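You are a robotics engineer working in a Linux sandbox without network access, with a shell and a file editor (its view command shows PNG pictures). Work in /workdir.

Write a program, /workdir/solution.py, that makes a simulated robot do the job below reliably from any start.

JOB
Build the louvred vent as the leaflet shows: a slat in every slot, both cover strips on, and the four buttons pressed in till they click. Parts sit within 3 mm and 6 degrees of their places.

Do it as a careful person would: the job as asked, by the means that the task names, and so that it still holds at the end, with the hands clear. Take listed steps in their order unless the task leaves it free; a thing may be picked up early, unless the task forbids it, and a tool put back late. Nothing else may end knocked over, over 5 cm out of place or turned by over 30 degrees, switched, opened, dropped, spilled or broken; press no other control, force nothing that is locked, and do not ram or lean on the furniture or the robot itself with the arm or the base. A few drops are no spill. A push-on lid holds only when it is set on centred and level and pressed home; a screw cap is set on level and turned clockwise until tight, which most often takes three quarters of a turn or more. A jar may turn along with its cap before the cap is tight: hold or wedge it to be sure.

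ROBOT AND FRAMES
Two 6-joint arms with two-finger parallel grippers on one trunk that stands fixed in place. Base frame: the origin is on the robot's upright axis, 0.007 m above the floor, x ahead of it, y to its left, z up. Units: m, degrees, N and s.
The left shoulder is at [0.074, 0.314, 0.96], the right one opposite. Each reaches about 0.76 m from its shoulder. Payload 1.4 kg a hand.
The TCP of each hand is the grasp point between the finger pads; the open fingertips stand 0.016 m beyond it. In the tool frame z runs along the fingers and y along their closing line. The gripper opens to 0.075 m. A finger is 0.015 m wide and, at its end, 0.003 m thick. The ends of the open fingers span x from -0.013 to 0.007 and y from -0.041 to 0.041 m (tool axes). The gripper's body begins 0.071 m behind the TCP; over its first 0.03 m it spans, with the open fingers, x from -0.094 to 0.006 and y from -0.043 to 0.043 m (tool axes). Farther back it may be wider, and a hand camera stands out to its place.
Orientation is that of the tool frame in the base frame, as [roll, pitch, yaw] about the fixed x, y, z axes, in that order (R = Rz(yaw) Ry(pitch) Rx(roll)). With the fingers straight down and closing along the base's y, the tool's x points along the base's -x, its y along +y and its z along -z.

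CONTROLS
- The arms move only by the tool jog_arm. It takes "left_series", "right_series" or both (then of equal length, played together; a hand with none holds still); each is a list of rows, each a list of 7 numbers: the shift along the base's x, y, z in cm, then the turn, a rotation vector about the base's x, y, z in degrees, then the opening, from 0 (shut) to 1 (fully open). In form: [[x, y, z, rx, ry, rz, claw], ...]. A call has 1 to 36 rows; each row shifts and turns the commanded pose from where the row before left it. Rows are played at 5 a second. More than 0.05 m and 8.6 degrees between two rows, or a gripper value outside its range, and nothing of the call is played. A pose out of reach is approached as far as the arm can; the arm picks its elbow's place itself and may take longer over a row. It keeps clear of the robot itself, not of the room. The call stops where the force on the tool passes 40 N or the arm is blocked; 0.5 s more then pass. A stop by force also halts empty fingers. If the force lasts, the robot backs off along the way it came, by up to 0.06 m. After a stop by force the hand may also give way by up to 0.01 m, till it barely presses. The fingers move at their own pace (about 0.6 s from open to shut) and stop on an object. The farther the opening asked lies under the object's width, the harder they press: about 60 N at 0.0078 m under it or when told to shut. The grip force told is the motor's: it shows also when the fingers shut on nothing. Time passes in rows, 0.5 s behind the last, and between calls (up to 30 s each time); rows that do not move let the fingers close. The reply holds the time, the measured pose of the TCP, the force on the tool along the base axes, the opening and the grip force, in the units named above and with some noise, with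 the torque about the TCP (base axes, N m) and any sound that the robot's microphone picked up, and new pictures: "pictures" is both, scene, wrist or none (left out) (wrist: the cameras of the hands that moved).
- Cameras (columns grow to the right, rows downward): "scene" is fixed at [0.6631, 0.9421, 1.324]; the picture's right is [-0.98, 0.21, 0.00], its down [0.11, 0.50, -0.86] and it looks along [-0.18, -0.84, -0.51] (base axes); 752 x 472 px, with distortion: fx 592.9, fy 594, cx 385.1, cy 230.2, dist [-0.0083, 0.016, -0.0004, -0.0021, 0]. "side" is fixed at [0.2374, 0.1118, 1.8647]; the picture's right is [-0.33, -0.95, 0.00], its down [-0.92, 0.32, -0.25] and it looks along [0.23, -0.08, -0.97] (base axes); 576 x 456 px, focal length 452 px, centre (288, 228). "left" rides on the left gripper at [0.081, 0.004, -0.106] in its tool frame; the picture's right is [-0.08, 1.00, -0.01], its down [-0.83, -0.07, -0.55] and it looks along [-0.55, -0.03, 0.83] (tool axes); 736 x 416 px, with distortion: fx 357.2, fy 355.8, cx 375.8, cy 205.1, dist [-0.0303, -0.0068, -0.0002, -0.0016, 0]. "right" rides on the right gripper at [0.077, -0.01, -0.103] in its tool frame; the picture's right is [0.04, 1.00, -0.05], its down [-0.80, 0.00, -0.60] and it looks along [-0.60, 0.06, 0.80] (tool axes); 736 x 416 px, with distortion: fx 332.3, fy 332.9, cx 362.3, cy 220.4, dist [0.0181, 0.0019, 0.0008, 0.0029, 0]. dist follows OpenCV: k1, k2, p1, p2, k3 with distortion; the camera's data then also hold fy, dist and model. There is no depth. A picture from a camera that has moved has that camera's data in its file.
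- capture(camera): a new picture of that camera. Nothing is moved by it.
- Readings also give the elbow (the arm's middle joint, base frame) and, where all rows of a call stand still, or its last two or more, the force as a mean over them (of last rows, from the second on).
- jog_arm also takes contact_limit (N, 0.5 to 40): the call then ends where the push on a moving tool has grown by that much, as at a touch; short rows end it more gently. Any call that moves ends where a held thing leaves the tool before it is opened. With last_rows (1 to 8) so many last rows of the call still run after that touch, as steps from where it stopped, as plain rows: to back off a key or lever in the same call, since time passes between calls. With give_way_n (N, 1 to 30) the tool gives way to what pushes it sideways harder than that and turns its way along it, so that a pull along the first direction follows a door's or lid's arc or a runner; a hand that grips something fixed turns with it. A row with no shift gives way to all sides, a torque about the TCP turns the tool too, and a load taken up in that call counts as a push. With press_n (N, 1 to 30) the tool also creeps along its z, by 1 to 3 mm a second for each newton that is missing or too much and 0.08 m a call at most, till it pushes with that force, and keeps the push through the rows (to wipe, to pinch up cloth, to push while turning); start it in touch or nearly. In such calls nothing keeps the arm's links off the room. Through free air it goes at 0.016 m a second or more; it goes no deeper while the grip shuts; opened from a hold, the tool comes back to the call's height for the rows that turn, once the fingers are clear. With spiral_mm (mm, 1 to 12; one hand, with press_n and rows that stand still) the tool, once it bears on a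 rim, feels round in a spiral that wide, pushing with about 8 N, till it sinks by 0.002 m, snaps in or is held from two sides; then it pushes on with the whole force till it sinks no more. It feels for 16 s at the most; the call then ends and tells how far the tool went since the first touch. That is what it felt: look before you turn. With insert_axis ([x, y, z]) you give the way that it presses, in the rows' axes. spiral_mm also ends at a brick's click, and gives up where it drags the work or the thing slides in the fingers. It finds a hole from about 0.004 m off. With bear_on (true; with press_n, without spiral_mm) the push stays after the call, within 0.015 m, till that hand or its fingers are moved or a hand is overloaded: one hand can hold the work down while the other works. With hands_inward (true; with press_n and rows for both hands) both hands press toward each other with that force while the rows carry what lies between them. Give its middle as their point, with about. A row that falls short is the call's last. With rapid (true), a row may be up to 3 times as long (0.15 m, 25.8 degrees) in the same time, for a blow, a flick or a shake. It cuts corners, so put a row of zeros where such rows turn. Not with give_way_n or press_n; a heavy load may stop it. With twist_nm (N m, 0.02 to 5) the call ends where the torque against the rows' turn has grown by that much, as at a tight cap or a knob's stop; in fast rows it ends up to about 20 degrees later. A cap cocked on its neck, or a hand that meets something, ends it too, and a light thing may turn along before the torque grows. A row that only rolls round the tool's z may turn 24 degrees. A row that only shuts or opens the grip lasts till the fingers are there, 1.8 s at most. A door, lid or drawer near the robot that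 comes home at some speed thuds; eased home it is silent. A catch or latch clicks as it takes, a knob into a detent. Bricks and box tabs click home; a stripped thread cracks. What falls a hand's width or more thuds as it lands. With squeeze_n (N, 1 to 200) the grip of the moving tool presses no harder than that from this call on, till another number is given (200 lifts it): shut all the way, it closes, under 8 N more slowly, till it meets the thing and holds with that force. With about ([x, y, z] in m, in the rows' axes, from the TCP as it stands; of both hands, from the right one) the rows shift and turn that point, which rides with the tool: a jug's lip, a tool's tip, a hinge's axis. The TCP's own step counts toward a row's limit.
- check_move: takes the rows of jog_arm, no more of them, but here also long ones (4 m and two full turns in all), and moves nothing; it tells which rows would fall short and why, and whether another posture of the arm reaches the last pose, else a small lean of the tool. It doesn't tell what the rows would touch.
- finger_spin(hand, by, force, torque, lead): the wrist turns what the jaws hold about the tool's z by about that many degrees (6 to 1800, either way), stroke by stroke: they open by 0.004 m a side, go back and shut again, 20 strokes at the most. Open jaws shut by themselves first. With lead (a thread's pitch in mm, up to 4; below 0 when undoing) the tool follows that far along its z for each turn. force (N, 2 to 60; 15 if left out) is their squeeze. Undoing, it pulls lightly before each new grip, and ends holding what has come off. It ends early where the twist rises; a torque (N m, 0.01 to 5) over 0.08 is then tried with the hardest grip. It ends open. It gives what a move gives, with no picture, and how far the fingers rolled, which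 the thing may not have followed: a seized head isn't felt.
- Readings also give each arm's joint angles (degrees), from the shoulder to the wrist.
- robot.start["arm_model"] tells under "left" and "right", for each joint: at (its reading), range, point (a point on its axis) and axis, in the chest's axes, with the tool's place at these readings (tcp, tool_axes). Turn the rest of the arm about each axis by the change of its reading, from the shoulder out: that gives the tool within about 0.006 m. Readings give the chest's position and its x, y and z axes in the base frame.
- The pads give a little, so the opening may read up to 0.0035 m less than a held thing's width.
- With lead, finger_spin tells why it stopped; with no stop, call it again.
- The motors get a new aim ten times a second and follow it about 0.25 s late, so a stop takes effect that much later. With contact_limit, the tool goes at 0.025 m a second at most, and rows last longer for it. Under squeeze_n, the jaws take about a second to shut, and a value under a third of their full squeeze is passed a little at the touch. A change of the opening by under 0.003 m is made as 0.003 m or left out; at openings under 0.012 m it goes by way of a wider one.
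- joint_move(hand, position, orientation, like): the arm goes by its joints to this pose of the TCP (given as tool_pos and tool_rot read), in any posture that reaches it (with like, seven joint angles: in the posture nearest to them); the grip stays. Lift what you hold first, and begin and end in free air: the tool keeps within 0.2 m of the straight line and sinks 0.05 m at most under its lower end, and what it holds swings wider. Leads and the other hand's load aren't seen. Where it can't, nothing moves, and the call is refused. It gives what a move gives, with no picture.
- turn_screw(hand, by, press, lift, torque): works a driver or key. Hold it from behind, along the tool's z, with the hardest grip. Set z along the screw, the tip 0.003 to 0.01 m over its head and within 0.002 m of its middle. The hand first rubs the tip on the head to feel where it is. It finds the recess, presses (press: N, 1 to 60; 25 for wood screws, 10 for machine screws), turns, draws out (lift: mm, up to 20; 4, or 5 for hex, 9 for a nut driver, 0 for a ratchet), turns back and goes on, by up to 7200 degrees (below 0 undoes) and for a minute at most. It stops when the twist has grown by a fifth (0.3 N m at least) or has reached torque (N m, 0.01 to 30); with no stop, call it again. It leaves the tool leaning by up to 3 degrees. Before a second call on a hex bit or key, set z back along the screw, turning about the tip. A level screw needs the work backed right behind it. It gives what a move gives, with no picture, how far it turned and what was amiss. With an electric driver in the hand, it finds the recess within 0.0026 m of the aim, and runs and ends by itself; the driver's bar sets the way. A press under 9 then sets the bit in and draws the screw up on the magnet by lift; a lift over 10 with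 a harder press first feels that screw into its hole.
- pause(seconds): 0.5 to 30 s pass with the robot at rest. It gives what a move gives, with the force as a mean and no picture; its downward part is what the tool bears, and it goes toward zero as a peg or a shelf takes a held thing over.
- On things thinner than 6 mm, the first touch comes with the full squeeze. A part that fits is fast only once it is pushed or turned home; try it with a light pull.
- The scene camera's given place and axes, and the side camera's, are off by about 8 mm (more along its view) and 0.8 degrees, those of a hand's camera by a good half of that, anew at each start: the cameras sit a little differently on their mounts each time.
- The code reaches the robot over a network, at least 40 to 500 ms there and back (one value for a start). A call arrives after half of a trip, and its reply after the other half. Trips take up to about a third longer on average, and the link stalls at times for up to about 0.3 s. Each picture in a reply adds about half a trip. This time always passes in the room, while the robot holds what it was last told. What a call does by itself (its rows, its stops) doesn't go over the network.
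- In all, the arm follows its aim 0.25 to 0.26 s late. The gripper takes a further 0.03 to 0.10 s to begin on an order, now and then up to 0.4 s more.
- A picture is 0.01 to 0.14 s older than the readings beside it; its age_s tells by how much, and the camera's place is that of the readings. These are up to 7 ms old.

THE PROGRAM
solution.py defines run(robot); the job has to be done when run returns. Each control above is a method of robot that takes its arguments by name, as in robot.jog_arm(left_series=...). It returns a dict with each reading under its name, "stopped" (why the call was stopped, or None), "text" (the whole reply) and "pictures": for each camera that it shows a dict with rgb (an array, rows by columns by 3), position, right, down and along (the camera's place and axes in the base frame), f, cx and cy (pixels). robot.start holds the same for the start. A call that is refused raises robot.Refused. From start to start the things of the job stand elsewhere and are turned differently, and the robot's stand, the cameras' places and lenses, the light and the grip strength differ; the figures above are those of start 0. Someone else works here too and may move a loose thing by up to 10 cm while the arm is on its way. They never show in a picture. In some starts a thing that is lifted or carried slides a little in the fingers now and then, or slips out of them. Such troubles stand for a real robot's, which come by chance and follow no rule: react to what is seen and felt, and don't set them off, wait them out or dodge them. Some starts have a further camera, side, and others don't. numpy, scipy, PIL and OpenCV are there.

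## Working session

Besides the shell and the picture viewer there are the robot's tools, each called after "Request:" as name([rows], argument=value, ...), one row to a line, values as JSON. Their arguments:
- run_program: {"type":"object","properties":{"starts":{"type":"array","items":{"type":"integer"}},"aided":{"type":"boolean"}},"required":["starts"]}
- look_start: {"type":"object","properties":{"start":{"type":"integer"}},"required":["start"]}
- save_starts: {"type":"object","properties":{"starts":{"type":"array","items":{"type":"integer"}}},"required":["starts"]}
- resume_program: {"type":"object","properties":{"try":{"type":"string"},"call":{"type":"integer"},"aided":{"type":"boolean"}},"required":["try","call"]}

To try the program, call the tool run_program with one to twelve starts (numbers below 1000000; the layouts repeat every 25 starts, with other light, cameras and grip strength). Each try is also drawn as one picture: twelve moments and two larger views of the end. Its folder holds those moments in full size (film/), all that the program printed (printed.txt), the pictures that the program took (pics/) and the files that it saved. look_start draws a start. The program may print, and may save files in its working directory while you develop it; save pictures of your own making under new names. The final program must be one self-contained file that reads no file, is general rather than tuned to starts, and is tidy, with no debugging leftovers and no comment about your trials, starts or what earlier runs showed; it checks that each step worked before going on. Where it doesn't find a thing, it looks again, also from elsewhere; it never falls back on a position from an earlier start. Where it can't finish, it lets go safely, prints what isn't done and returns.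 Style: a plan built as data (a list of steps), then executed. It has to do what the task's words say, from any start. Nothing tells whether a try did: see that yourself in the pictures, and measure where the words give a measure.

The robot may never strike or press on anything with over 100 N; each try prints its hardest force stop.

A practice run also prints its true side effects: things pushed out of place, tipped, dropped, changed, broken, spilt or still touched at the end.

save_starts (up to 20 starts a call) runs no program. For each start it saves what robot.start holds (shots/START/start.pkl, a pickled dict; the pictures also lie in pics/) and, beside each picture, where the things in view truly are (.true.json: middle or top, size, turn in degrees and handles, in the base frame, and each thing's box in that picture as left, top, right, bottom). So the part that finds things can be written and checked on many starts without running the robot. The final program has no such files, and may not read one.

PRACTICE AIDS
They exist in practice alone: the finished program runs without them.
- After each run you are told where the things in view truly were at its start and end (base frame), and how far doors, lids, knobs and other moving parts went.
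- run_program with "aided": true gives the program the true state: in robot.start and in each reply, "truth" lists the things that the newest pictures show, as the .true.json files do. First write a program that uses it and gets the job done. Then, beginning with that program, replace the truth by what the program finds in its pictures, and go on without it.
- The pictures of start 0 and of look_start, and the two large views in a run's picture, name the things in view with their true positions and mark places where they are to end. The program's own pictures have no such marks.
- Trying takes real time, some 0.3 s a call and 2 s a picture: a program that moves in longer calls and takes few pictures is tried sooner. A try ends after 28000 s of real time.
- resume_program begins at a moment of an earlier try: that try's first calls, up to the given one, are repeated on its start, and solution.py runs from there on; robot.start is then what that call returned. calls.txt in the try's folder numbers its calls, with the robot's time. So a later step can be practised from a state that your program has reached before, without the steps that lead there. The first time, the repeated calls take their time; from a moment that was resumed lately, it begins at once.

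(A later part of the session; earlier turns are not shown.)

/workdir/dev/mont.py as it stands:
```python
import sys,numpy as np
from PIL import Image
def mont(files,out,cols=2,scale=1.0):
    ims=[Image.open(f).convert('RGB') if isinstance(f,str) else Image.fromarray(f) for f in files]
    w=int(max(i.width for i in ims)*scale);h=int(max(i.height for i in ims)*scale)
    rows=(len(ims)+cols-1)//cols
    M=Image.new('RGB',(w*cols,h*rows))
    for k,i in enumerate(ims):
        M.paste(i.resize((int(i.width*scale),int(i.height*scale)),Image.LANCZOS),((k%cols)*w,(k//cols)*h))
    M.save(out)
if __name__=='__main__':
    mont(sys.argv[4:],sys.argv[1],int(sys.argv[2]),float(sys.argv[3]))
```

View /tmp/m.png

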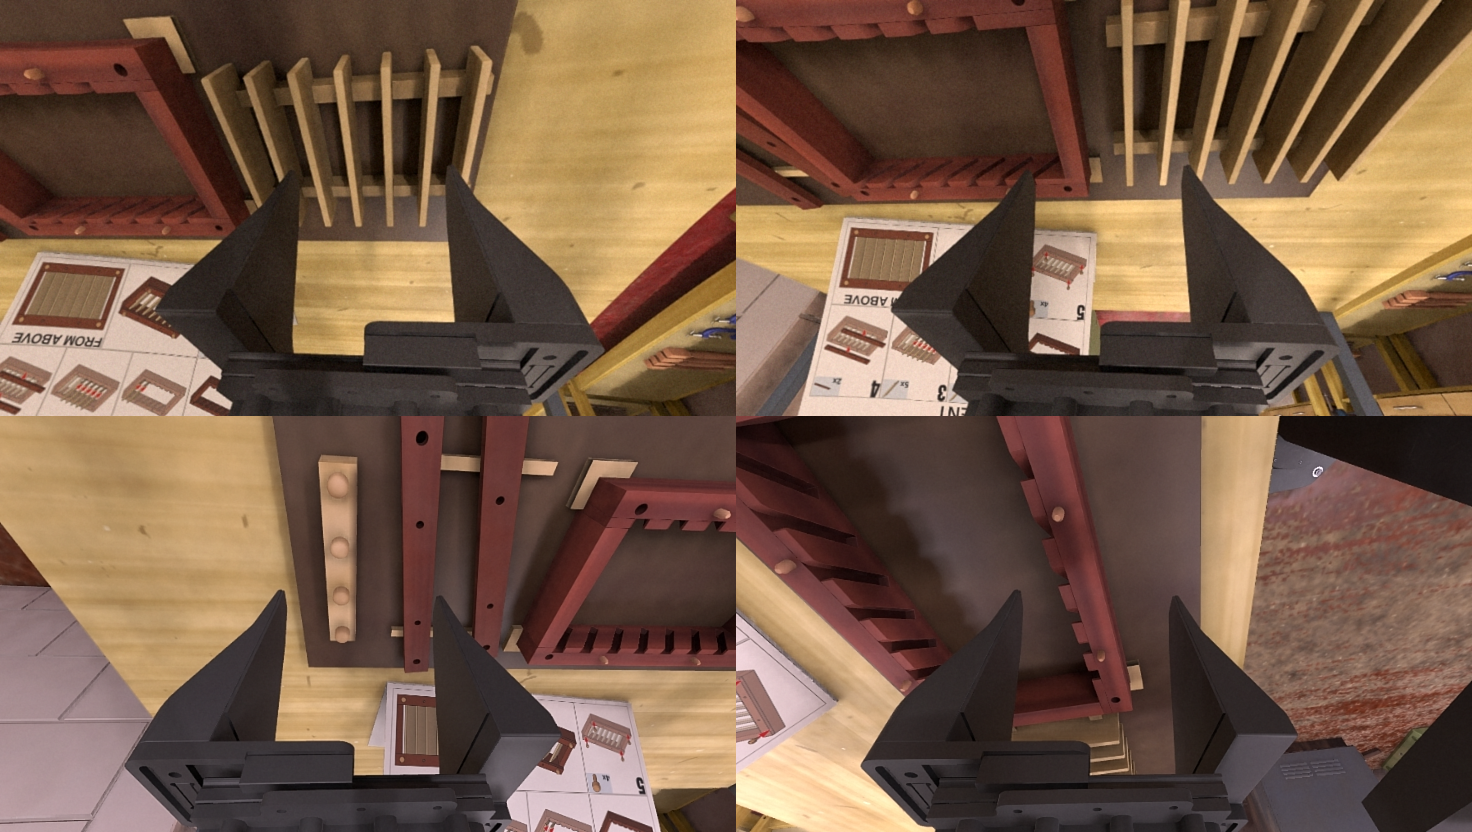

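```bash
cd /workdir; cat > dev/kin.py <<'E'
import numpy as np,pickle
from scipy.spatial.transform import Rotation as Rot
DOWN=np.diag([-1.,1,-1])
def rv(v): return Rot.from_rotvec(v).as_matrix()
def E(r,p,y): return Rot.from_euler('xyz',[r,p,y],degrees=True).as_matrix()
class Kin:
    def __init__(s,start,h):
        m=start['arm_model'][h]; s.idx=[0,1,3,4,5,6]
        C=np.array(start['chest axes']).T; c=np.array(start['chest position'])
        s.at=np.radians(m['at'])[s.idx]; s.rng=np.radians(m['range'])[s.idx]
        s.pt=np.array(m['point'])[s.idx]@C.T+c; s.ax=np.array(m['axis'])[s.idx]@C.T
        s.ax/=np.linalg.norm(s.ax,axis=1)[:,None]
        s.tcp=C@np.array(m['tcp'])+c; s.R=Rot.from_matrix(C@np.array(m['tool_axes']).T).as_matrix()
    def fk(s,q,full=False):
        R=np.eye(3);t=np.zeros(3);P=[];A=[]
        for i in range(6):
            P.append(R@s.pt[i]+t);A.append(R@s.ax[i])
            Ri=rv(s.ax[i]*(q[i]-s.at[i]))
            t=t+R@(s.pt[i]-Ri@s.pt[i]);R=R@Ri
        p=R@s.tcp+t
        if full: return p,R@s.R,np.array(P),np.array(A)
        return p,R@s.R
    def jac(s,q):
        p,R,P,A=s.fk(q,True)
        return p,R,np.vstack([np.cross(A,p-P).T,A.T])
    def ik(s,p,R,q0=None,lim=True):
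        q=s.at.copy() if q0 is None else np.array(q0)
        W=np.array([1,1,1,.2,.2,.2])
        for it in range(100):
            pp,RR,J=s.jac(q)
            e=np.r_[p-pp,Rot.from_matrix(R@RR.T).as_rotvec()]*W
            if np.linalg.norm(e)<2e-5: break
            J=J*W[:,None]
            d=np.linalg.solve(J.T@J+1e-5*np.eye(6),J.T@e)
            d*=min(1,0.3/np.abs(d).max())
            q=q+d
            if lim: q=np.clip(q,s.rng[:,0],s.rng[:,1])
        return q,np.linalg.norm(e)
if __name__=='__main__':
    st=pickle.load(open('shots/5/start.pkl','rb'))
    log=pickle.load(open('runs/004_start5/log.pkl','rb'))
    for h in('left','right'):
        K=Kin(st,h)
        for r in log[::3]:
            q=np.radians(r[h+'_joint angles'])[K.idx]
            p,R=K.fk(q)
            print(h,np.round((p-r[h+'_tool_pos'])*1000,1),np.round(Rot.from_matrix(R@E(*r[h+'_tool_rot']).T).as_rotvec(degrees=True),2))
        p,R,P,A=K.fk(np.radians([0,0,90,90,90,0]),True)
        print(np.round(P,4),np.round(A,3),p,np.round(R,3))
    K=Kin(st,'left')
    print('max radius by pitch and z')
    for pitch in (0,10,15,20,25,30,35,40,50,60,75,90):
        row=[]
        for z in (0.76,0.80,0.83,0.86,0.9,0.95,1.0):
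            q=np.radians([0,40,60,70,90,0]);best=0
            for r in np.arange(0.3,0.85,0.005):
                q1,e=K.ik(np.array([0.06+r,0.3,z]),E(0,-pitch,0)@DOWN,q)
                if e<1e-4: best=r;q=q1
                elif best: break
            row.append(best)
        print(pitch,np.round(row,3))
E
python3 dev/kin.py
```

```text
left [ 0.   0.4 -0.1] [-0.  0.  0.]
left [-0.4 -0.1  0.3] [ 0.01 -0.   -0.1 ]
left [0.4 0.4 0.1] [ 0.01 -0.03  0.01]
left [-0.   0.8 -0.6] [0.04 0.14 0.01]
left [-0.2  0.1 -0.4] [-0.02  0.06  0.1 ]
left [-0.1  0.1 -0.4] [-0.02  0.06 -0.1 ]
left [-0.2  0.1 -0.4] [-0.02  0.06  0.1 ]
[[0.06   0.3003 0.919 ]
 [0.08   0.3003 0.9599]
 [0.08   0.3003 1.2239]
 [0.325  0.3003 1.2839]
 [0.3645 0.3003 1.2099]
 [0.325  0.3004 1.1746]] [[ 0.  0. -1.]
 [-0.  1.  0.]
 [-0.  1.  0.]
 [-0.  1.  0.]
 [ 1.  0. -0.]
 [ 0. -0.  1.]] [0.28102994 0.30027082 1.0435447 ] [[-1. -0. -0.]
 [-0.  1.  0.]
 [ 0.  0. -1.]]
right [ 0.1  0.1 -0. ] [-0.03  0.02  0.  ]
right [ 0.2  0.2 -0. ] [-0.03  0.02  0.  ]
right [ 0.1  0.1 -0. ] [-0.03  0.02  0.  ]
right [ 0.2  0.3 -0. ] [-0.03  0.02  0.1 ]
right [ 0.1  0.3 -0.1] [-0.04  0.04  0.01]
right [ 0. -0.  0.] [-0.05  0.02  0.01]
right [-0.2  0.7 -0.4] [-0.05  0.01  0.11]
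[[ 0.06   -0.2997  0.919 ]
 [ 0.0801 -0.2997  0.9599]
 [ 0.08   -0.2996  1.2239]
 [ 0.325  -0.2997  1.2839]
 [ 0.3645 -0.2997  1.2098]
 [ 0.325  -0.2997  1.1746]] [[ 0.  0.  1.]
 [-0.  1.  0.]
 [-0.  1. -0.]
 [-0.  1. -0.]
 [-1. -0.  0.]
 [-0. -0. -1.]] [ 0.28100956 -0.2996381   1.04359661] [[-1. -0. -0.]
 [-0.  1. -0.]
 [ 0. -0. -1.]]
max radius by pitch and z
0 [0.49  0.485 0.48  0.47  0.45  0.415 0.35 ]
10 [0.53  0.525 0.52  0.51  0.5   0.475 0.435]
15 [0.55  0.545 0.54  0.535 0.52  0.5   0.465]
20 [0.575 0.57  0.565 0.555 0.54  0.52  0.49 ]
25 [0.595 0.59  0.585 0.575 0.565 0.545 0.515]
30 [0.615 0.61  0.605 0.6   0.585 0.565 0.54 ]
35 [0.635 0.63  0.625 0.62  0.61  0.59  0.565]
40 [0.655 0.65  0.65  0.64  0.63  0.615 0.59 ]
50 [0.69  0.69  0.685 0.68  0.675 0.66  0.635]
60 [0.72  0.72  0.72  0.715 0.71  0.7   0.68 ]
75 [0.745 0.75  0.755 0.755 0.755 0.745 0.735]
90 [0.75  0.76  0.765 0.77  0.775 0.775 0.765]
```

```bash
cd /workdir; cat > dev/base0.py <<'E'
import numpy as np,pickle
from scipy.spatial.transform import Rotation as Rot
DOWN=np.diag([-1.,1,-1])
def rv(v): return Rot.from_rotvec(v).as_matrix()
def E(r,p,y): return Rot.from_euler('xyz',[r,p,y],degrees=True).as_matrix()
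class Bot:
    def __init__(s,robot): s.robot=robot;s.r=robot.start;s.log=[]
    def pose(s,h): return np.array(s.r[h+'_tool_pos']),E(*s.r[h+'_tool_rot'])
    def go(s,h,p,R,claw=1.0,pic='wrist',step=0.03,**kw):
        p0,R0=s.pose(h)
        d=np.array(p)-p0; w=Rot.from_matrix(R@R0.T).as_rotvec(degrees=True)
        n=int(max(1,np.ceil(np.linalg.norm(d)/step),np.ceil(np.linalg.norm(w)/6)))
        rows=[list(d/n*100)+list(w/n)+[claw]]*n+[[0]*6+[claw]]*2
        r=s.robot.jog_arm(**{h+'_series':rows},pictures=pic,**kw)
        s.r=r; s.log.append(r)
        p1,R1=s.pose(h)
        print(len(s.log),h,np.round(p,3),'err',np.round((p1-p)*1000,1),np.round(Rot.from_matrix(R1@R.T).as_rotvec(degrees=True),1),r['stopped'],r[h+'_ft_force'],r[h+'_joint angles'],'OOR' if 'out of reach' in r['text'] else '')
        return r
E
cat dev/base0.py > solution.py; cat >> solution.py <<'E'
def run(robot):
    b=Bot(robot)
    F=np.array([0.565,-0.018,0.753])
    def O(yaw=0,pitch=0,roll=0): return E(0,0,yaw)@E(0,-pitch,0)@E(0,0,roll)@DOWN
    def B(x,y,z): return F+[x,y,z]
    b.go('left',B(-0.16,0.28,0.2),O(0,5))
    b.go('left',B(-0.02,0.28,0.11),O(0,10))
    b.go('left',B(-0.06,0.20,0.12),O(-15,10))
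    b.go('left',B(-0.10,0.08,0.16),O(-28,12))
    b.go('left',B(-0.04,0.06,0.12),O(-28,20,28))
    b.go('left',B(0.0,0.06,0.12),O(-25,25,25))
    b.go('left',B(-0.03,-0.0,0.11),O(-32,30,32))
    b.go('left',B(-0.08,0.0,0.11),O(-32,20,32))
    b.go('left',B(-0.04,0.10,0.10),O(-22,15,-60))
    b.go('left',B(-0.04,0.10,0.10),O(-22,15,100))
    b.go('left',B(0.03,0.0,0.2),O(-28,50,28))
    b.go('left',B(0.07,-0.03,0.17),O(-28,62,18))
    b.go('left',B(-0.1,0.1,0.2),O(-28,30,18))
    b.go('left',B(-0.25,0.4,0.22),O())
    b.go('right',B(-0.15,-0.3,0.2),O(0,5))
    b.go('right',B(-0.07,-0.35,0.09),O(0,5))
    b.go('right',B(-0.07,-0.35,0.07),O(0,30))
    b.go('right',B(-0.04,-0.24,0.10),O(0,5))
    b.go('right',B(-0.08,-0.11,0.11),O(20,10,-20))
    b.go('right',B(-0.02,-0.07,0.11),O(23,22,-23))
    b.go('right',B(-0.02,-0.07,0.11),O(23,22,67))
    b.go('right',B(-0.02,-0.07,0.11),O(23,22,-100))
    b.go('right',B(0.0,-0.1,0.2),O(20,40,-20))
    b.go('right',B(0.12,-0.12,0.2),O(15,60,-20))
    b.go('right',B(0.12,-0.10,0.24),O(15,62,-20))
    pickle.dump(b.log,open('log.pkl','wb'))
E
```

```text
(no output)
```

Request:
run_program(starts=[5], aided=true)

```text
start 5: the program ran to its end; ended at 70 s after 25 calls; force stops 0; side effects: none; picture: runs/005_start5/film.png
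truly, at the start (base frame, m): louvre slat middle [0.565, 0.356, 0.78], turned 90.0 degrees; louvre slat middle [0.565, 0.324, 0.78], turned 90.0 degrees; louvre slat middle [0.565, 0.292, 0.78], turned 90.0 degrees; louvre slat middle [0.565, 0.26, 0.78], turned 90.0 degrees; louvre slat middle [0.565, 0.228, 0.78], turned 90.0 degrees; louvre slat middle [0.565, 0.196, 0.78], turned 90.0 degrees; louvre slat middle [0.565, 0.164, 0.78], turned 90.0 degrees; cover strip middle [0.542, -0.225, 0.766], turned -167.0 degrees; cover strip middle [0.566, -0.294, 0.766], turned -173.0 degrees; beech button middle [0.48, -0.37, 0.772], turned -174.0 degrees; beech button middle [0.53, -0.37, 0.772], turned -72.0 degrees; beech button middle [0.58, -0.37, 0.772], turned 54.0 degrees; beech button middle [0.63, -0.37, 0.772], turned 19.0 degrees
truly, at the end (base frame, m): louvre slat middle [0.565, 0.356, 0.78], turned 90.0 degrees; louvre slat middle [0.565, 0.324, 0.78], turned 90.0 degrees; louvre slat middle [0.565, 0.292, 0.78], turned 90.0 degrees; louvre slat middle [0.565, 0.26, 0.78], turned 90.0 degrees; louvre slat middle [0.565, 0.228, 0.78], turned 90.0 degrees; louvre slat middle [0.565, 0.196, 0.78], turned 90.0 degrees; louvre slat middle [0.565, 0.164, 0.78], turned 90.0 degrees; cover strip middle [0.542, -0.225, 0.766], turned -167.0 degrees; cover strip middle [0.566, -0.294, 0.766], turned -173.0 degrees; beech button middle [0.48, -0.37, 0.772], turned -174.0 degrees; beech button middle [0.53, -0.37, 0.772], turned -72.0 degrees; beech button middle [0.58, -0.37, 0.772], turned 54.0 degrees; beech button middle [0.63, -0.37, 0.772], turned 19.0 degrees; louvre leaflet middle [0.884, -0.11, 0.866], turned -97.0 degrees; louvre frame middle [0.565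, -0.018, 0.778], turned -90.0 degrees; louvre jig board middle [0.555, -0.018, 0.754], turned -90.0 degrees
rr [-0.1  2.5 -6.6] [ 0.3  0.4 -0.1] None [2.6, -2.4, 0.1] [31.2, 54.2, 0.0, 56.6, 39.9, 89.6, 31.2] 
8 left [ 0.485 -0.018  0.863] err [ 1.1 -0.6  0. ] [-0.3 -0.1 -0. ] None [0.3, 1.0, -1.5] [34.3, 53.0, 0.0, 54.8, 52.0, 90.7, 34.3] 
9 left [0.525 0.082 0.853] err [-1.4 -2.6 -0.5] [-0.3  0.7  0.3] None [2.1, -1.1, 0.2] [29.8, 52.2, 0.0, 58.5, 54.9, 91.5, -52.1] 
10 left [0.525 0.082 0.853] err [ 1.1  1.4 -0.4] [ 0.5  1.4 -0.6] None [0.5, -0.6, 0.5] [19.8, 44.8, 0.0, 73.4, 48.3, 89.3, 97.3] 
11 left [ 0.595 -0.018  0.953] err [0.7 3.2 8.2] [-0.5  0.1  0.3] None [-2.1, 0.7, -0.4] [28.6, 45.7, 0.0, 58.0, 26.1, 90.4, 28.9] 
12 left [ 0.635 -0.048  0.923] err [-0.2 -2.3  1.1] [-0.3 -0.  -0.8] None [0.5, 0.0, 1.1] [30.5, 53.2, 0.0, 60.9, 3.7, 91.3, 19.0] 
13 left [0.465 0.082 0.953] err [ 1.7 -1.  -7.7] [ 0.7 -0.2  0.1] None [1.5, -1.3, 0.4] [26.7, 24.1, 0.0, 85.6, 40.5, 90.1, 16.7] 
14 left [0.315 0.382 0.973] err [-0.5  2.3  1.5] [-0.3  0.  -0. ] None [1.1, 0.3, -0.8] [-15.9, 8.4, 0.0, 96.8, 74.9, 89.7, -15.9] 
15 right [ 0.415 -0.318  0.953] err [-1.5  0.4 -1.7] [-0.   0.4  0.2] None [0.1, 0.2, -0.1] [-2.6, 23.7, 0.0, 81.7, 70.0, 89.8, -2.8] 
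16 right [ 0.495 -0.368  0.843] err [1.1 0.4 2.4] [-0.3  0.1  0.1] None [0.2, -0.5, 0.1] [-8.1, 48.0, 0.0, 66.6, 60.4, 89.6, -8.2] 
17 right [ 0.495 -0.368  0.823] err [ 0.3  0.  -4. ] [ 0.2 -0.1  0.1] None [1.1, 0.2, -1.1] [-10.0, 29.5, 0.0, 108.1, 12.7, 84.9, -8.6] 
18 right [ 0.525 -0.258  0.853] err [0.1 0.7 4.3] [ 0.5 -0.9  0.1] None [-0.9, 0.1, 0.3] [4.8, 54.1, 0.0, 52.8, 67.1, 90.0, 4.7] 
19 right [ 0.485 -0.128  0.863] err [-1.6 -1.3 -4.1] [-0.3  1.1  0. ] None [0.6, -0.6, -1.1] [20.1, 46.3, 0.0, 66.5, 58.3, 90.0, 20.1] 
20 right [ 0.545 -0.088  0.863] err [0.9 0.9 4.4] [-0.1 -0.4 -0.3] None [-1.6, -0.5, -0.1] [21.8, 50.9, 0.0, 57.7, 49.0, 89.9, 22.2] 
21 right [ 0.545 -0.088  0.863] err [-0.4 -3.2 -5.9] [-0.   0.6 -0.2] None [1.8, 1.6, 0.4] [28.1, 46.6, 0.0, 69.5, 42.5, 91.8, -62.0] 
22 right [ 0.545 -0.088  0.863] err [-1.   1.5 -0.6] [-0.8  0.8  0.3] None [1.4, 0.1, -0.6] [18.6, 41.9, 0.0, 78.5, 38.8, 88.6, 95.4] 
23 right [ 0.565 -0.118  0.953] err [-0.4  0.5 -0.6] [0.6 0.8 0.2] None [0.3, 0.7, -0.7] [17.7, 33.2, 0.0, 74.3, 33.0, 87.9, 18.6] 
24 right [ 0.685 -0.138  0.953] err [ 0.  -0.2  6.8] [-0.3 -0.4  0.3] None [-1.6, -0.7, -1.1] [12.8, 45.2, 0.0, 65.6, 8.9, 88.0, 18.5] 
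25 right [ 0.685 -0.118  0.993] err [ 0.9 -1.3 -6. ] [ 0.1  0.2 -0.1] None [1.3, 0.3, 0.4] [14.7, 45.1, 0.0, 60.8, 12.2, 89.7, 20.0]
```

```bash
cd /workdir/runs/005_start5; cat > /tmp/x.py <<'E'
import pickle,sys
sys.path.insert(0,'/workdir/dev')
from mont import mont
from PIL import Image
log=pickle.load(open('log.pkl','rb'))
import os;os.makedirs('v',exist_ok=True)
for i,r in enumerate(log):
    for c,p in r['pictures'].items(): Image.fromarray(p['rgb']).save(f'v/{i+1}.png')
mont([f'v/{i}.png' for i in (4,5,6,7,9,10)],'/tmp/m.png',2,1)
im=Image.open('v/24.png').rotate(180); im2=Image.open('v/12.png').rotate(180)
im.save('/tmp/a.png');im2.save('/tmp/b.png')
mont(['/tmp/a.png','/tmp/b.png'],'/tmp/m2.png',1,1.6)
E
python3 /tmp/x.py
```

```text
(no output)
```

View /tmp/m.png

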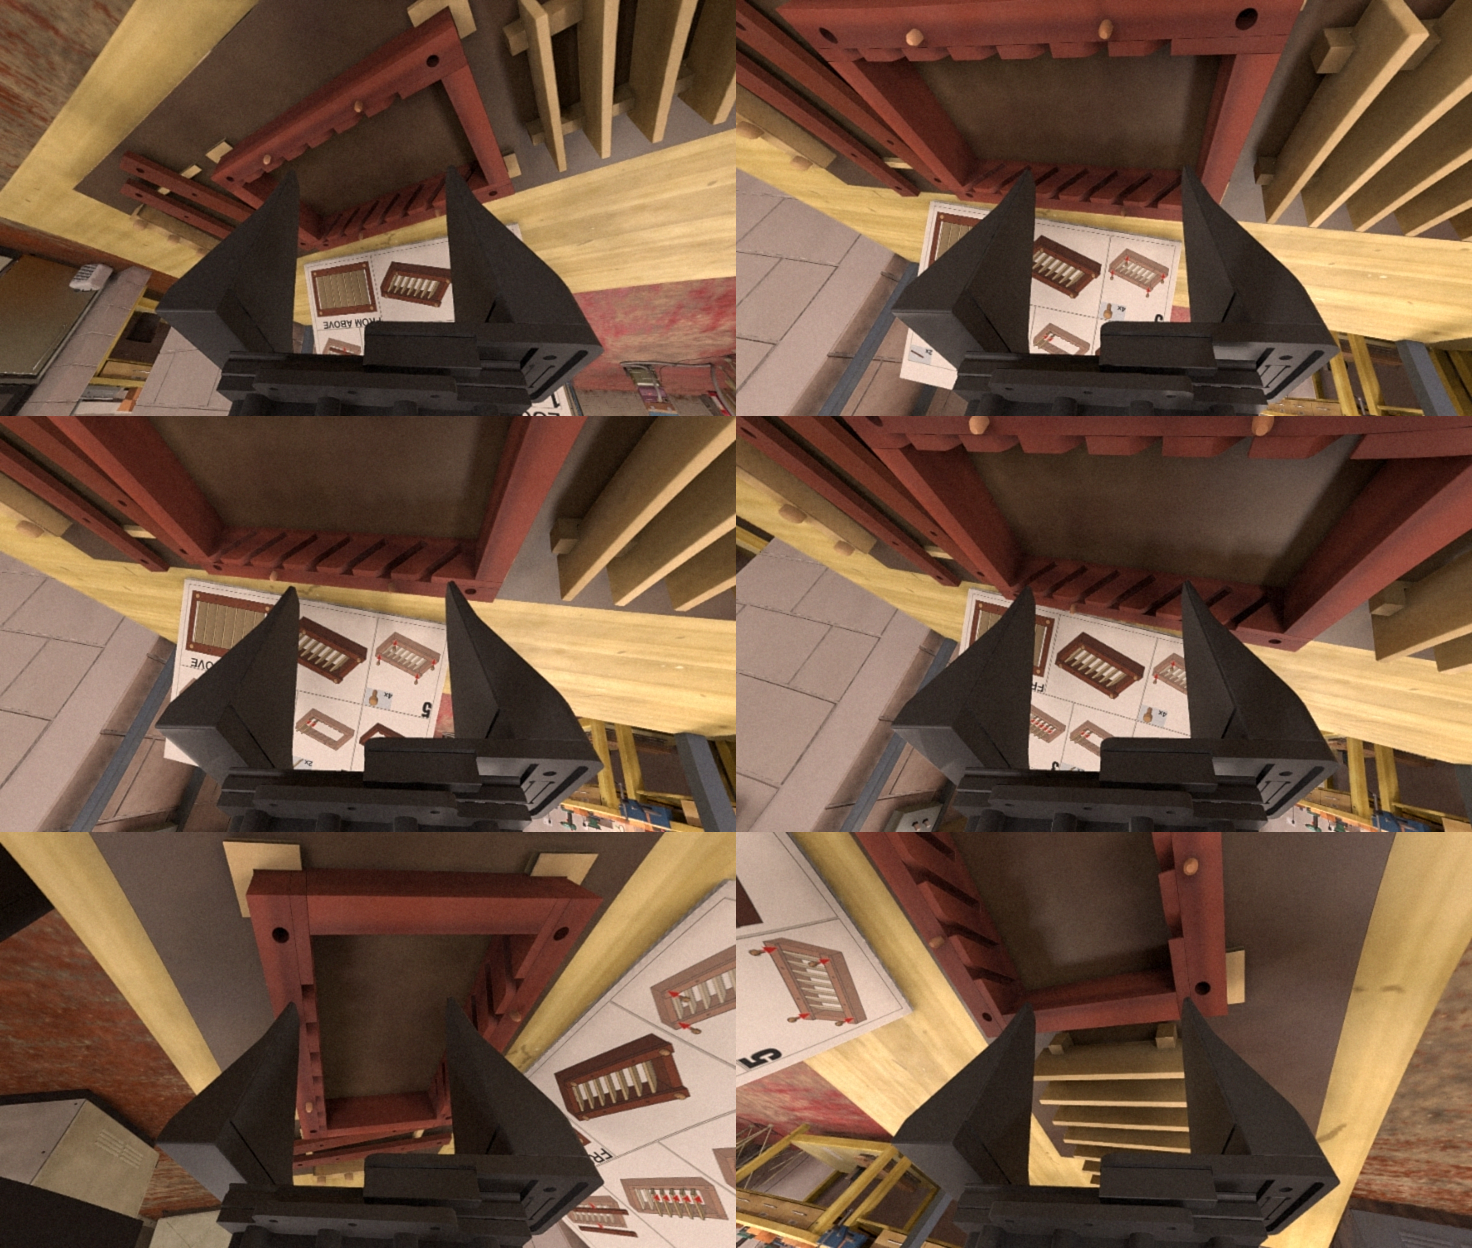

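View /tmp/m2.png

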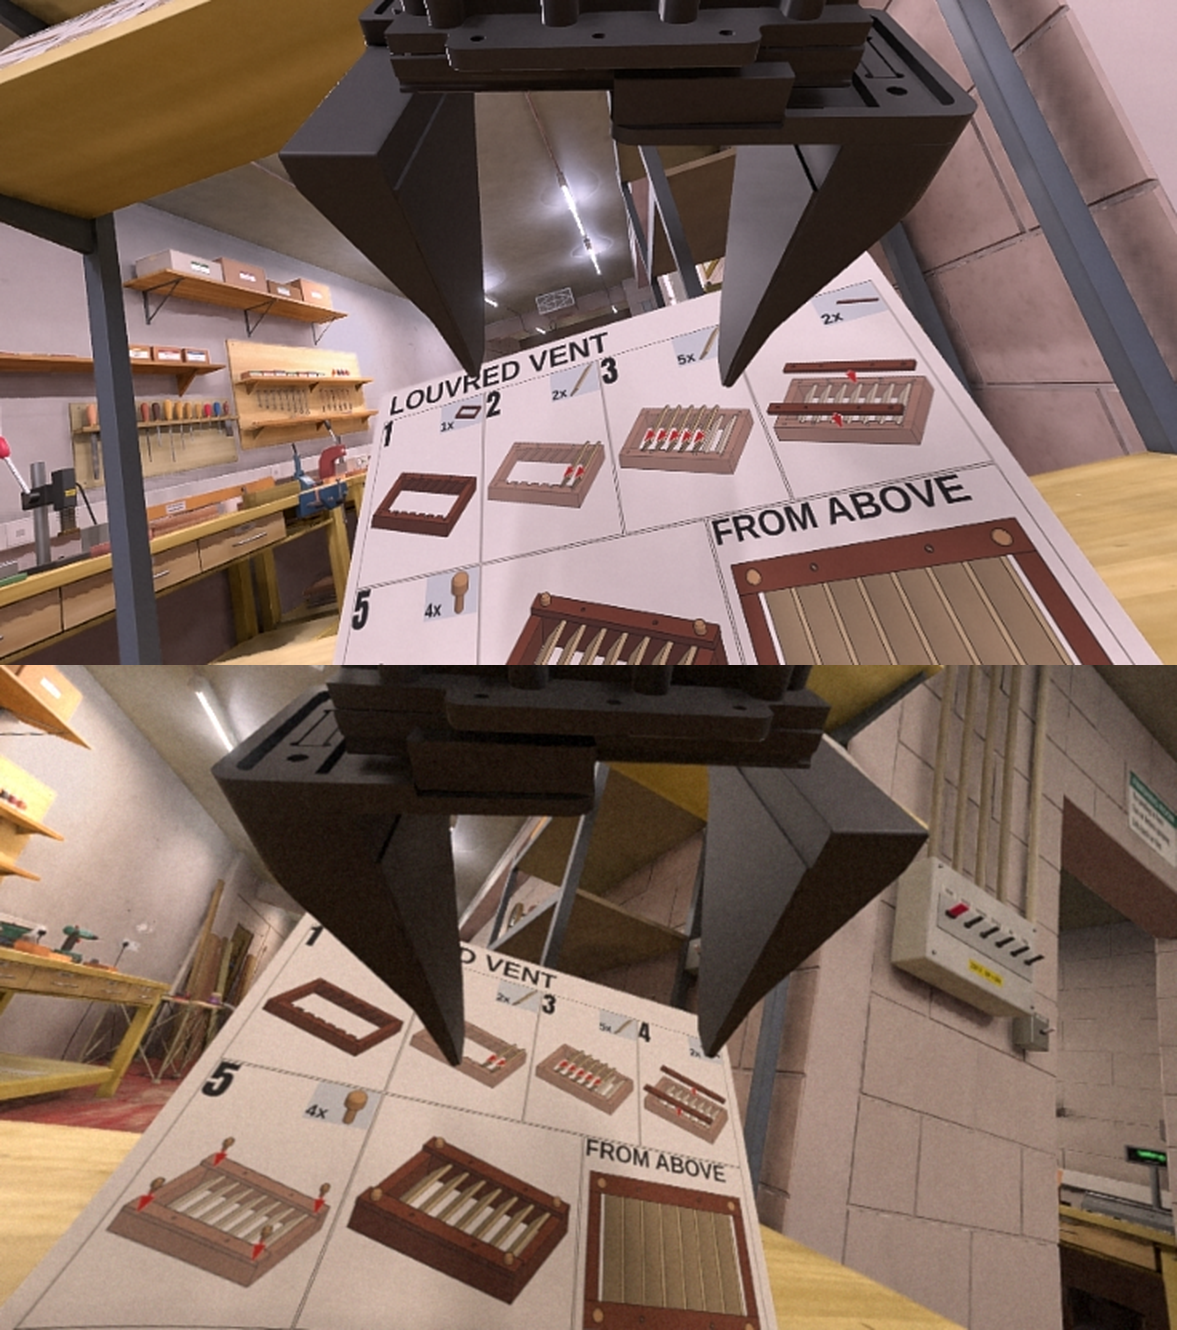

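```bash
cd /workdir/runs/005_start5; python3 /workdir/dev/mont.py /tmp/m.png 1 2 v/19.png v/20.png;  python3 /workdir/dev/mont.py /tmp/m2.png 2 1.2 v/16.png v/17.png v/21.png v/22.png
```

```text
(no output)
```

View /tmp/m.png

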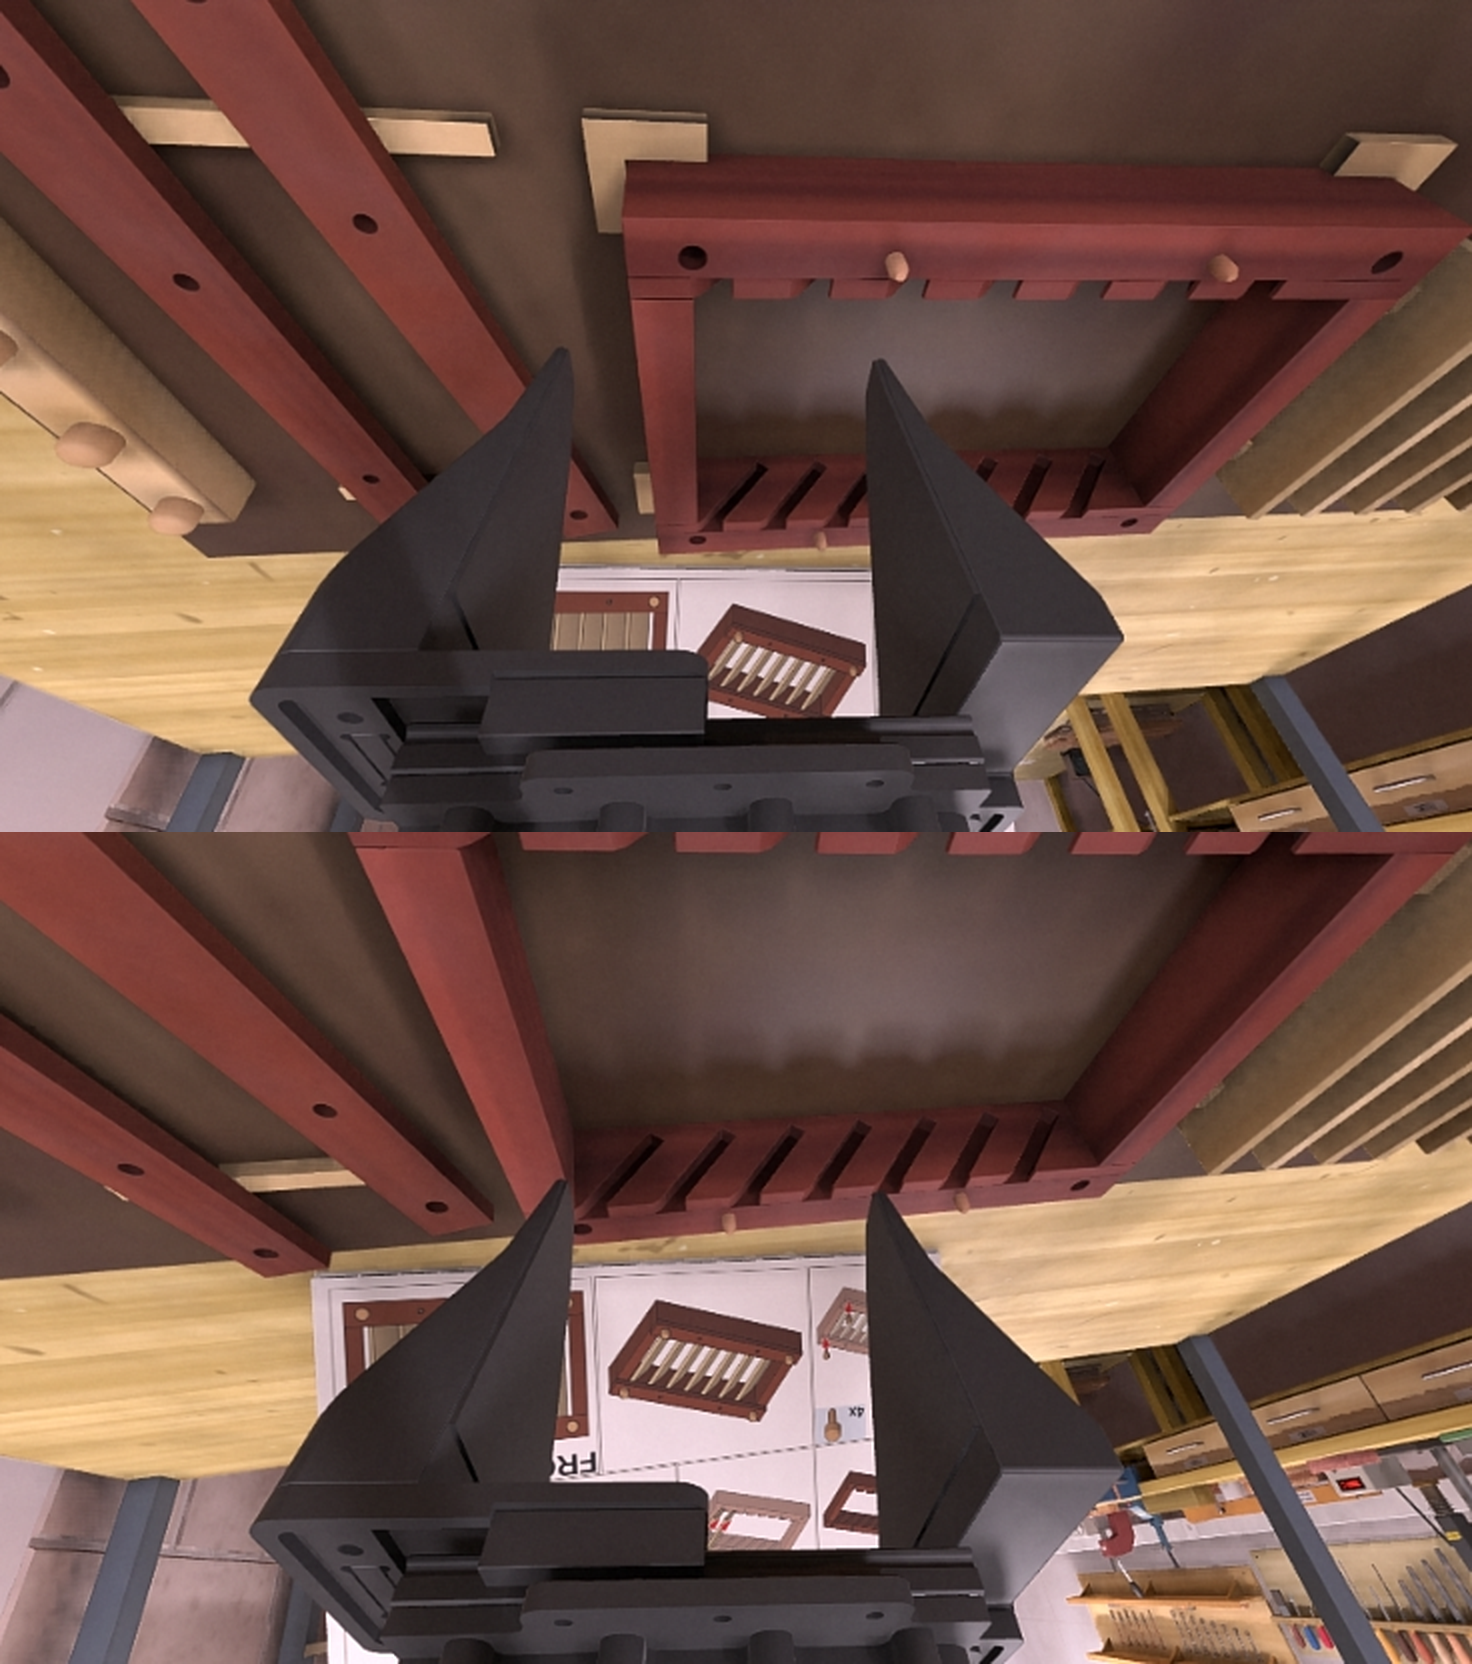

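View /tmp/m2.png

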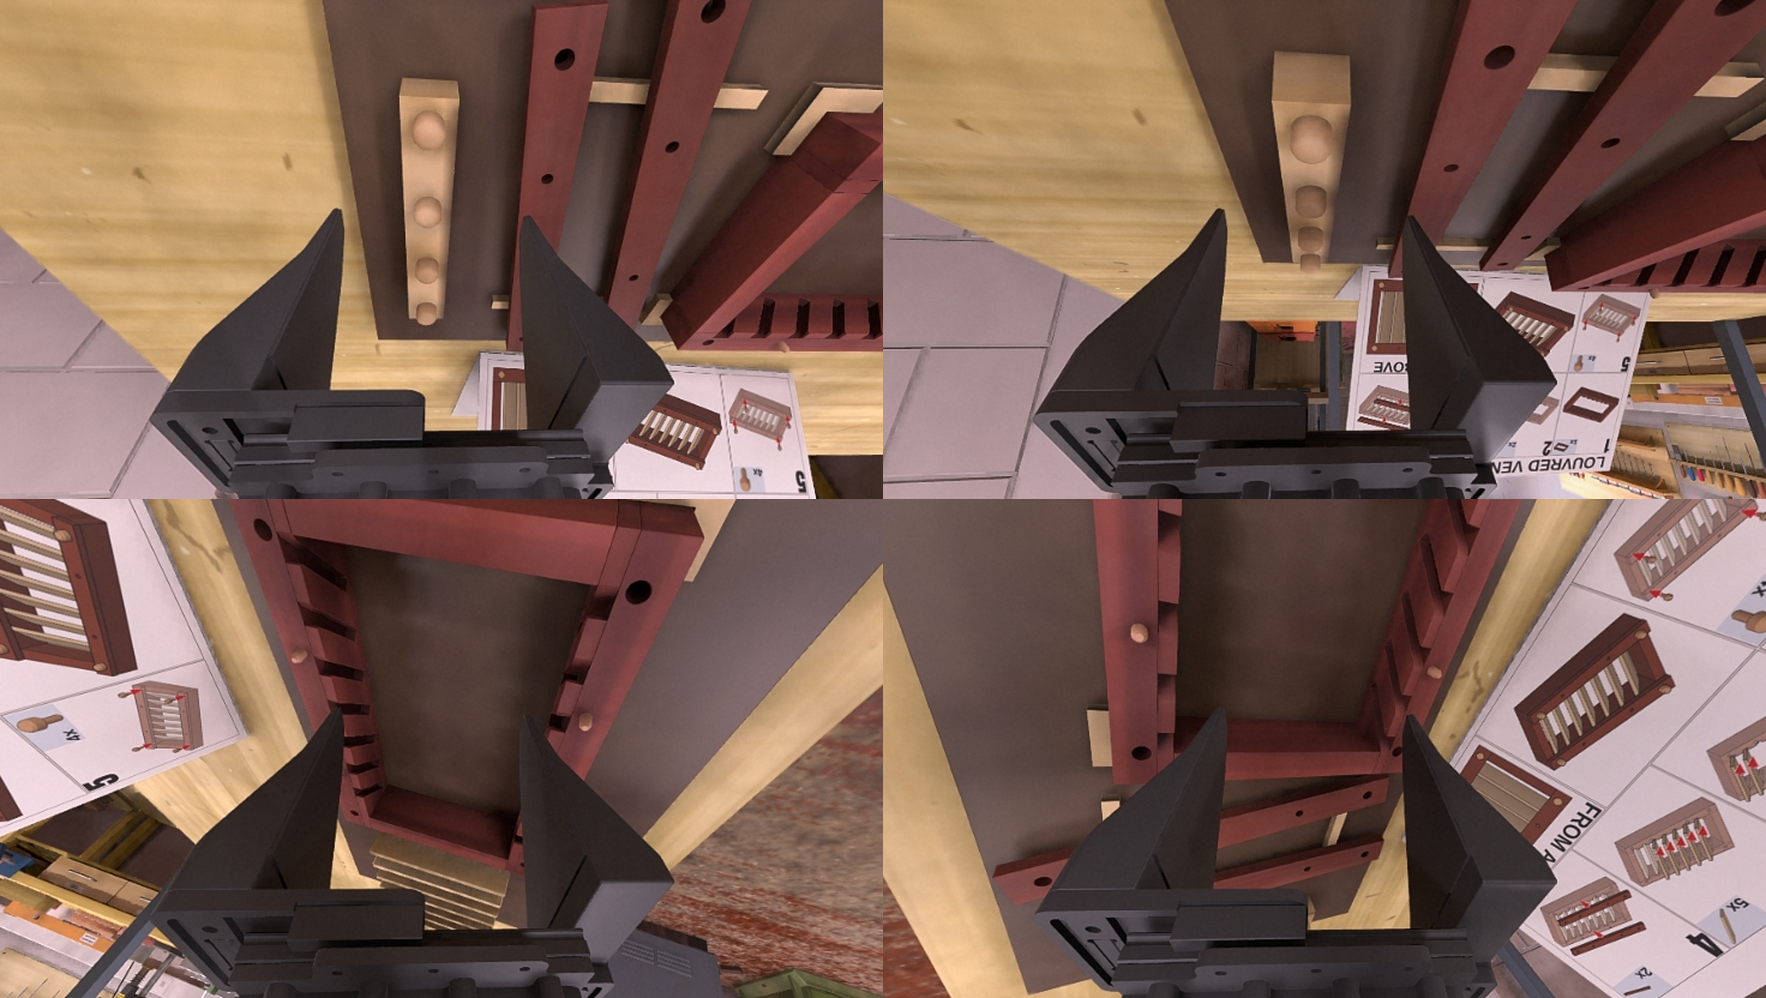

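```bash
cd /workdir
cat > /tmp/pnp.py <<'E'
import pickle,numpy as np,cv2
from scipy.optimize import least_squares
from scipy.spatial.transform import Rotation as Rot
log=pickle.load(open('/workdir/runs/005_start5/log.pkl','rb'))
F=np.array([0.565,-0.018,0.753])
def cam(i):
    p=list(log[i-1]['pictures'].values())[0]
    R=Rot.from_matrix(np.array([p['right'],p['down'],p['along']]).T).as_matrix()
    return p,R,p['position']-F
def proj(p,R,t,X):
    K=np.array([[p['f'],0,p['cx']],[0,p['fy'],p['cy']],[0,0,1]])
    return cv2.projectPoints((np.array(X,float)-t)@R,np.zeros(3),np.zeros(3),K,p['dist'])[0][:,0]
def pts(g):
    H,hx,hy,ix,iy=g
    return dict(NR=[-.095,-.138,H],FR=[.095,-.138,H],FL=[.095,.138,H],NL=[-.095,.138,H],NR0=[-.095,-.138,0],NL0=[-.095,.138,0],hNR=[-hx,-hy,H],hNL=[-hx,hy,H],hFR=[hx,-hy,H],hFL=[hx,hy,H],iFL=[ix,iy,H],iFL0=[ix,iy,0],iNL=[-ix,iy,H],iNR=[-ix,-iy,H],iFR=[ix,-iy,H])
obs={19:{k:np.array(v)/2-.25 for k,v in dict(NR=(624,218),FR=(660,553),FL=(1155,532),NR0=(627,160),hNR=(692,258),hNL=(1387,262),hFR=(697,540),hFL=(1129,523),iFL=(1143,504),iFL0=(1108,448),iNL=(1345,300),iNR=(695,299)).items()},
 20:{k:(np.array(v)-[0,832])/2-.25 for k,v in dict(FL=(1104,1196),hFL=(1079,1185),hFR=(583,1229),iFL=(1097,1165),iFL0=(1064,1101),iNL=(1391,854),iNR=(462,850)).items()},
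 21:{k:(np.array(v)-[0,499])/1.2 for k,v in dict(NR=(703,536),hNR=(637,591),hFR=(262,529),hFL=(356,813),iNR=(599,584),FL=(347,822)).items()},
 9:{k:(np.array(v)-[0,832]) for k,v in dict(NL=(247,895),FL=(602,897),hNL=(281,934),hFL=(561,934),NR=(300,1138),NL0=(254,870),iNL=(313,934)).items()}}
ids=list(obs)
def res(x):
    P=pts(x[:5]);o=[]
    for n,i in enumerate(ids):
        p,R,t=cam(i);d=x[5+6*n:11+6*n]
        o.append((proj(p,Rot.from_rotvec(d[:3]).as_matrix()@R,t+d[3:],[P[k] for k in obs[i]])-np.array(list(obs[i].values()))).ravel())
    return np.concatenate(o)
s=least_squares(res,np.r_[.04,.08,.12,.065,.118,np.zeros(6*len(ids))],loss='soft_l1')
print(np.round(s.x[:5]*1000,2),np.round(s.fun,1))
out=[]
for n,i in enumerate(ids):
    d=s.x[5+6*n:11+6*n];print(i,np.round(np.degrees(d[:3]),2),np.round(d[3:]*1000,1))
    p,R,t=cam(i);R=Rot.from_rotvec(d[:3]).as_matrix()@R;t=t+d[3:]
    def rect(f,a,b):
        A,B=np.meshgrid(a,b);X=f(A,B).reshape(-1,3)
        uv=proj(p,R,t,X).reshape(A.shape+(2,)).astype('f4')
        return cv2.remap(p['rgb'],uv[...,0],uv[...,1],cv2.INTER_CUBIC)
    ys=np.arange(.14,-.14,-.0002)
    if i in(19,20): out.append(rect(lambda A,B:np.stack([A*0+s.x[3],A,B],-1),ys,np.arange(.05,-.005,-.0002)))
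    if i in(19,21,9): out.append(rect(lambda A,B:np.stack([B,A,A*0+s.x[0]],-1),ys,np.arange(-.055,-.1,-.0002)))
im=np.vstack(out);im=(255*np.clip(im/170,0,1)**.7).astype('u1')
for k in range(0,1400,50): im[::4,k]=(255,255,255) if k%250!=200 else (0,255,255)
cv2.imwrite('/tmp/m.png',im[...,::-1])
E
python3 /tmp/pnp.py
```

```text
[ 38.56  82.62 118.59  66.88 118.32] [-0.5  0.5  0.3  0.2 -3.3  0.1  1.4 -1.6  0.1 -0.1 -0.8 -0.3  0.3 -0.2
 -0.4 -0.7  0.2  0.9  0.7  0.8  1.1 -0.4 -0.5  0.6 -1.9 -0.   0.2 -0.2
 -0.5 -0.2  0.4 -0.2  0.4  1.   0.  -0.3  0.2  0.2  0.1 -0.   1.5 -0.6
  0.2  0.5 -1.   0.4 -2.8  0.4  0.1 -1.1 -0.2 -0.6 -0.   1.7  0.2  0.7
 -0.2 -1.4  2.2  0.3  0.4 -4.2 -0.7  0.9]
19 [ 0.6  -0.05 -0.33] [-3.4  0.6  0. ]
20 [ 0.51  0.11 -0.21] [-2.9 -0.5  0.4]
21 [-0.28  0.2  -0.65] [-5.9 -1.3 -1.5]
9 [-1.37  0.03 -0.02] [ -1.4  -3.8 -14.5]
```

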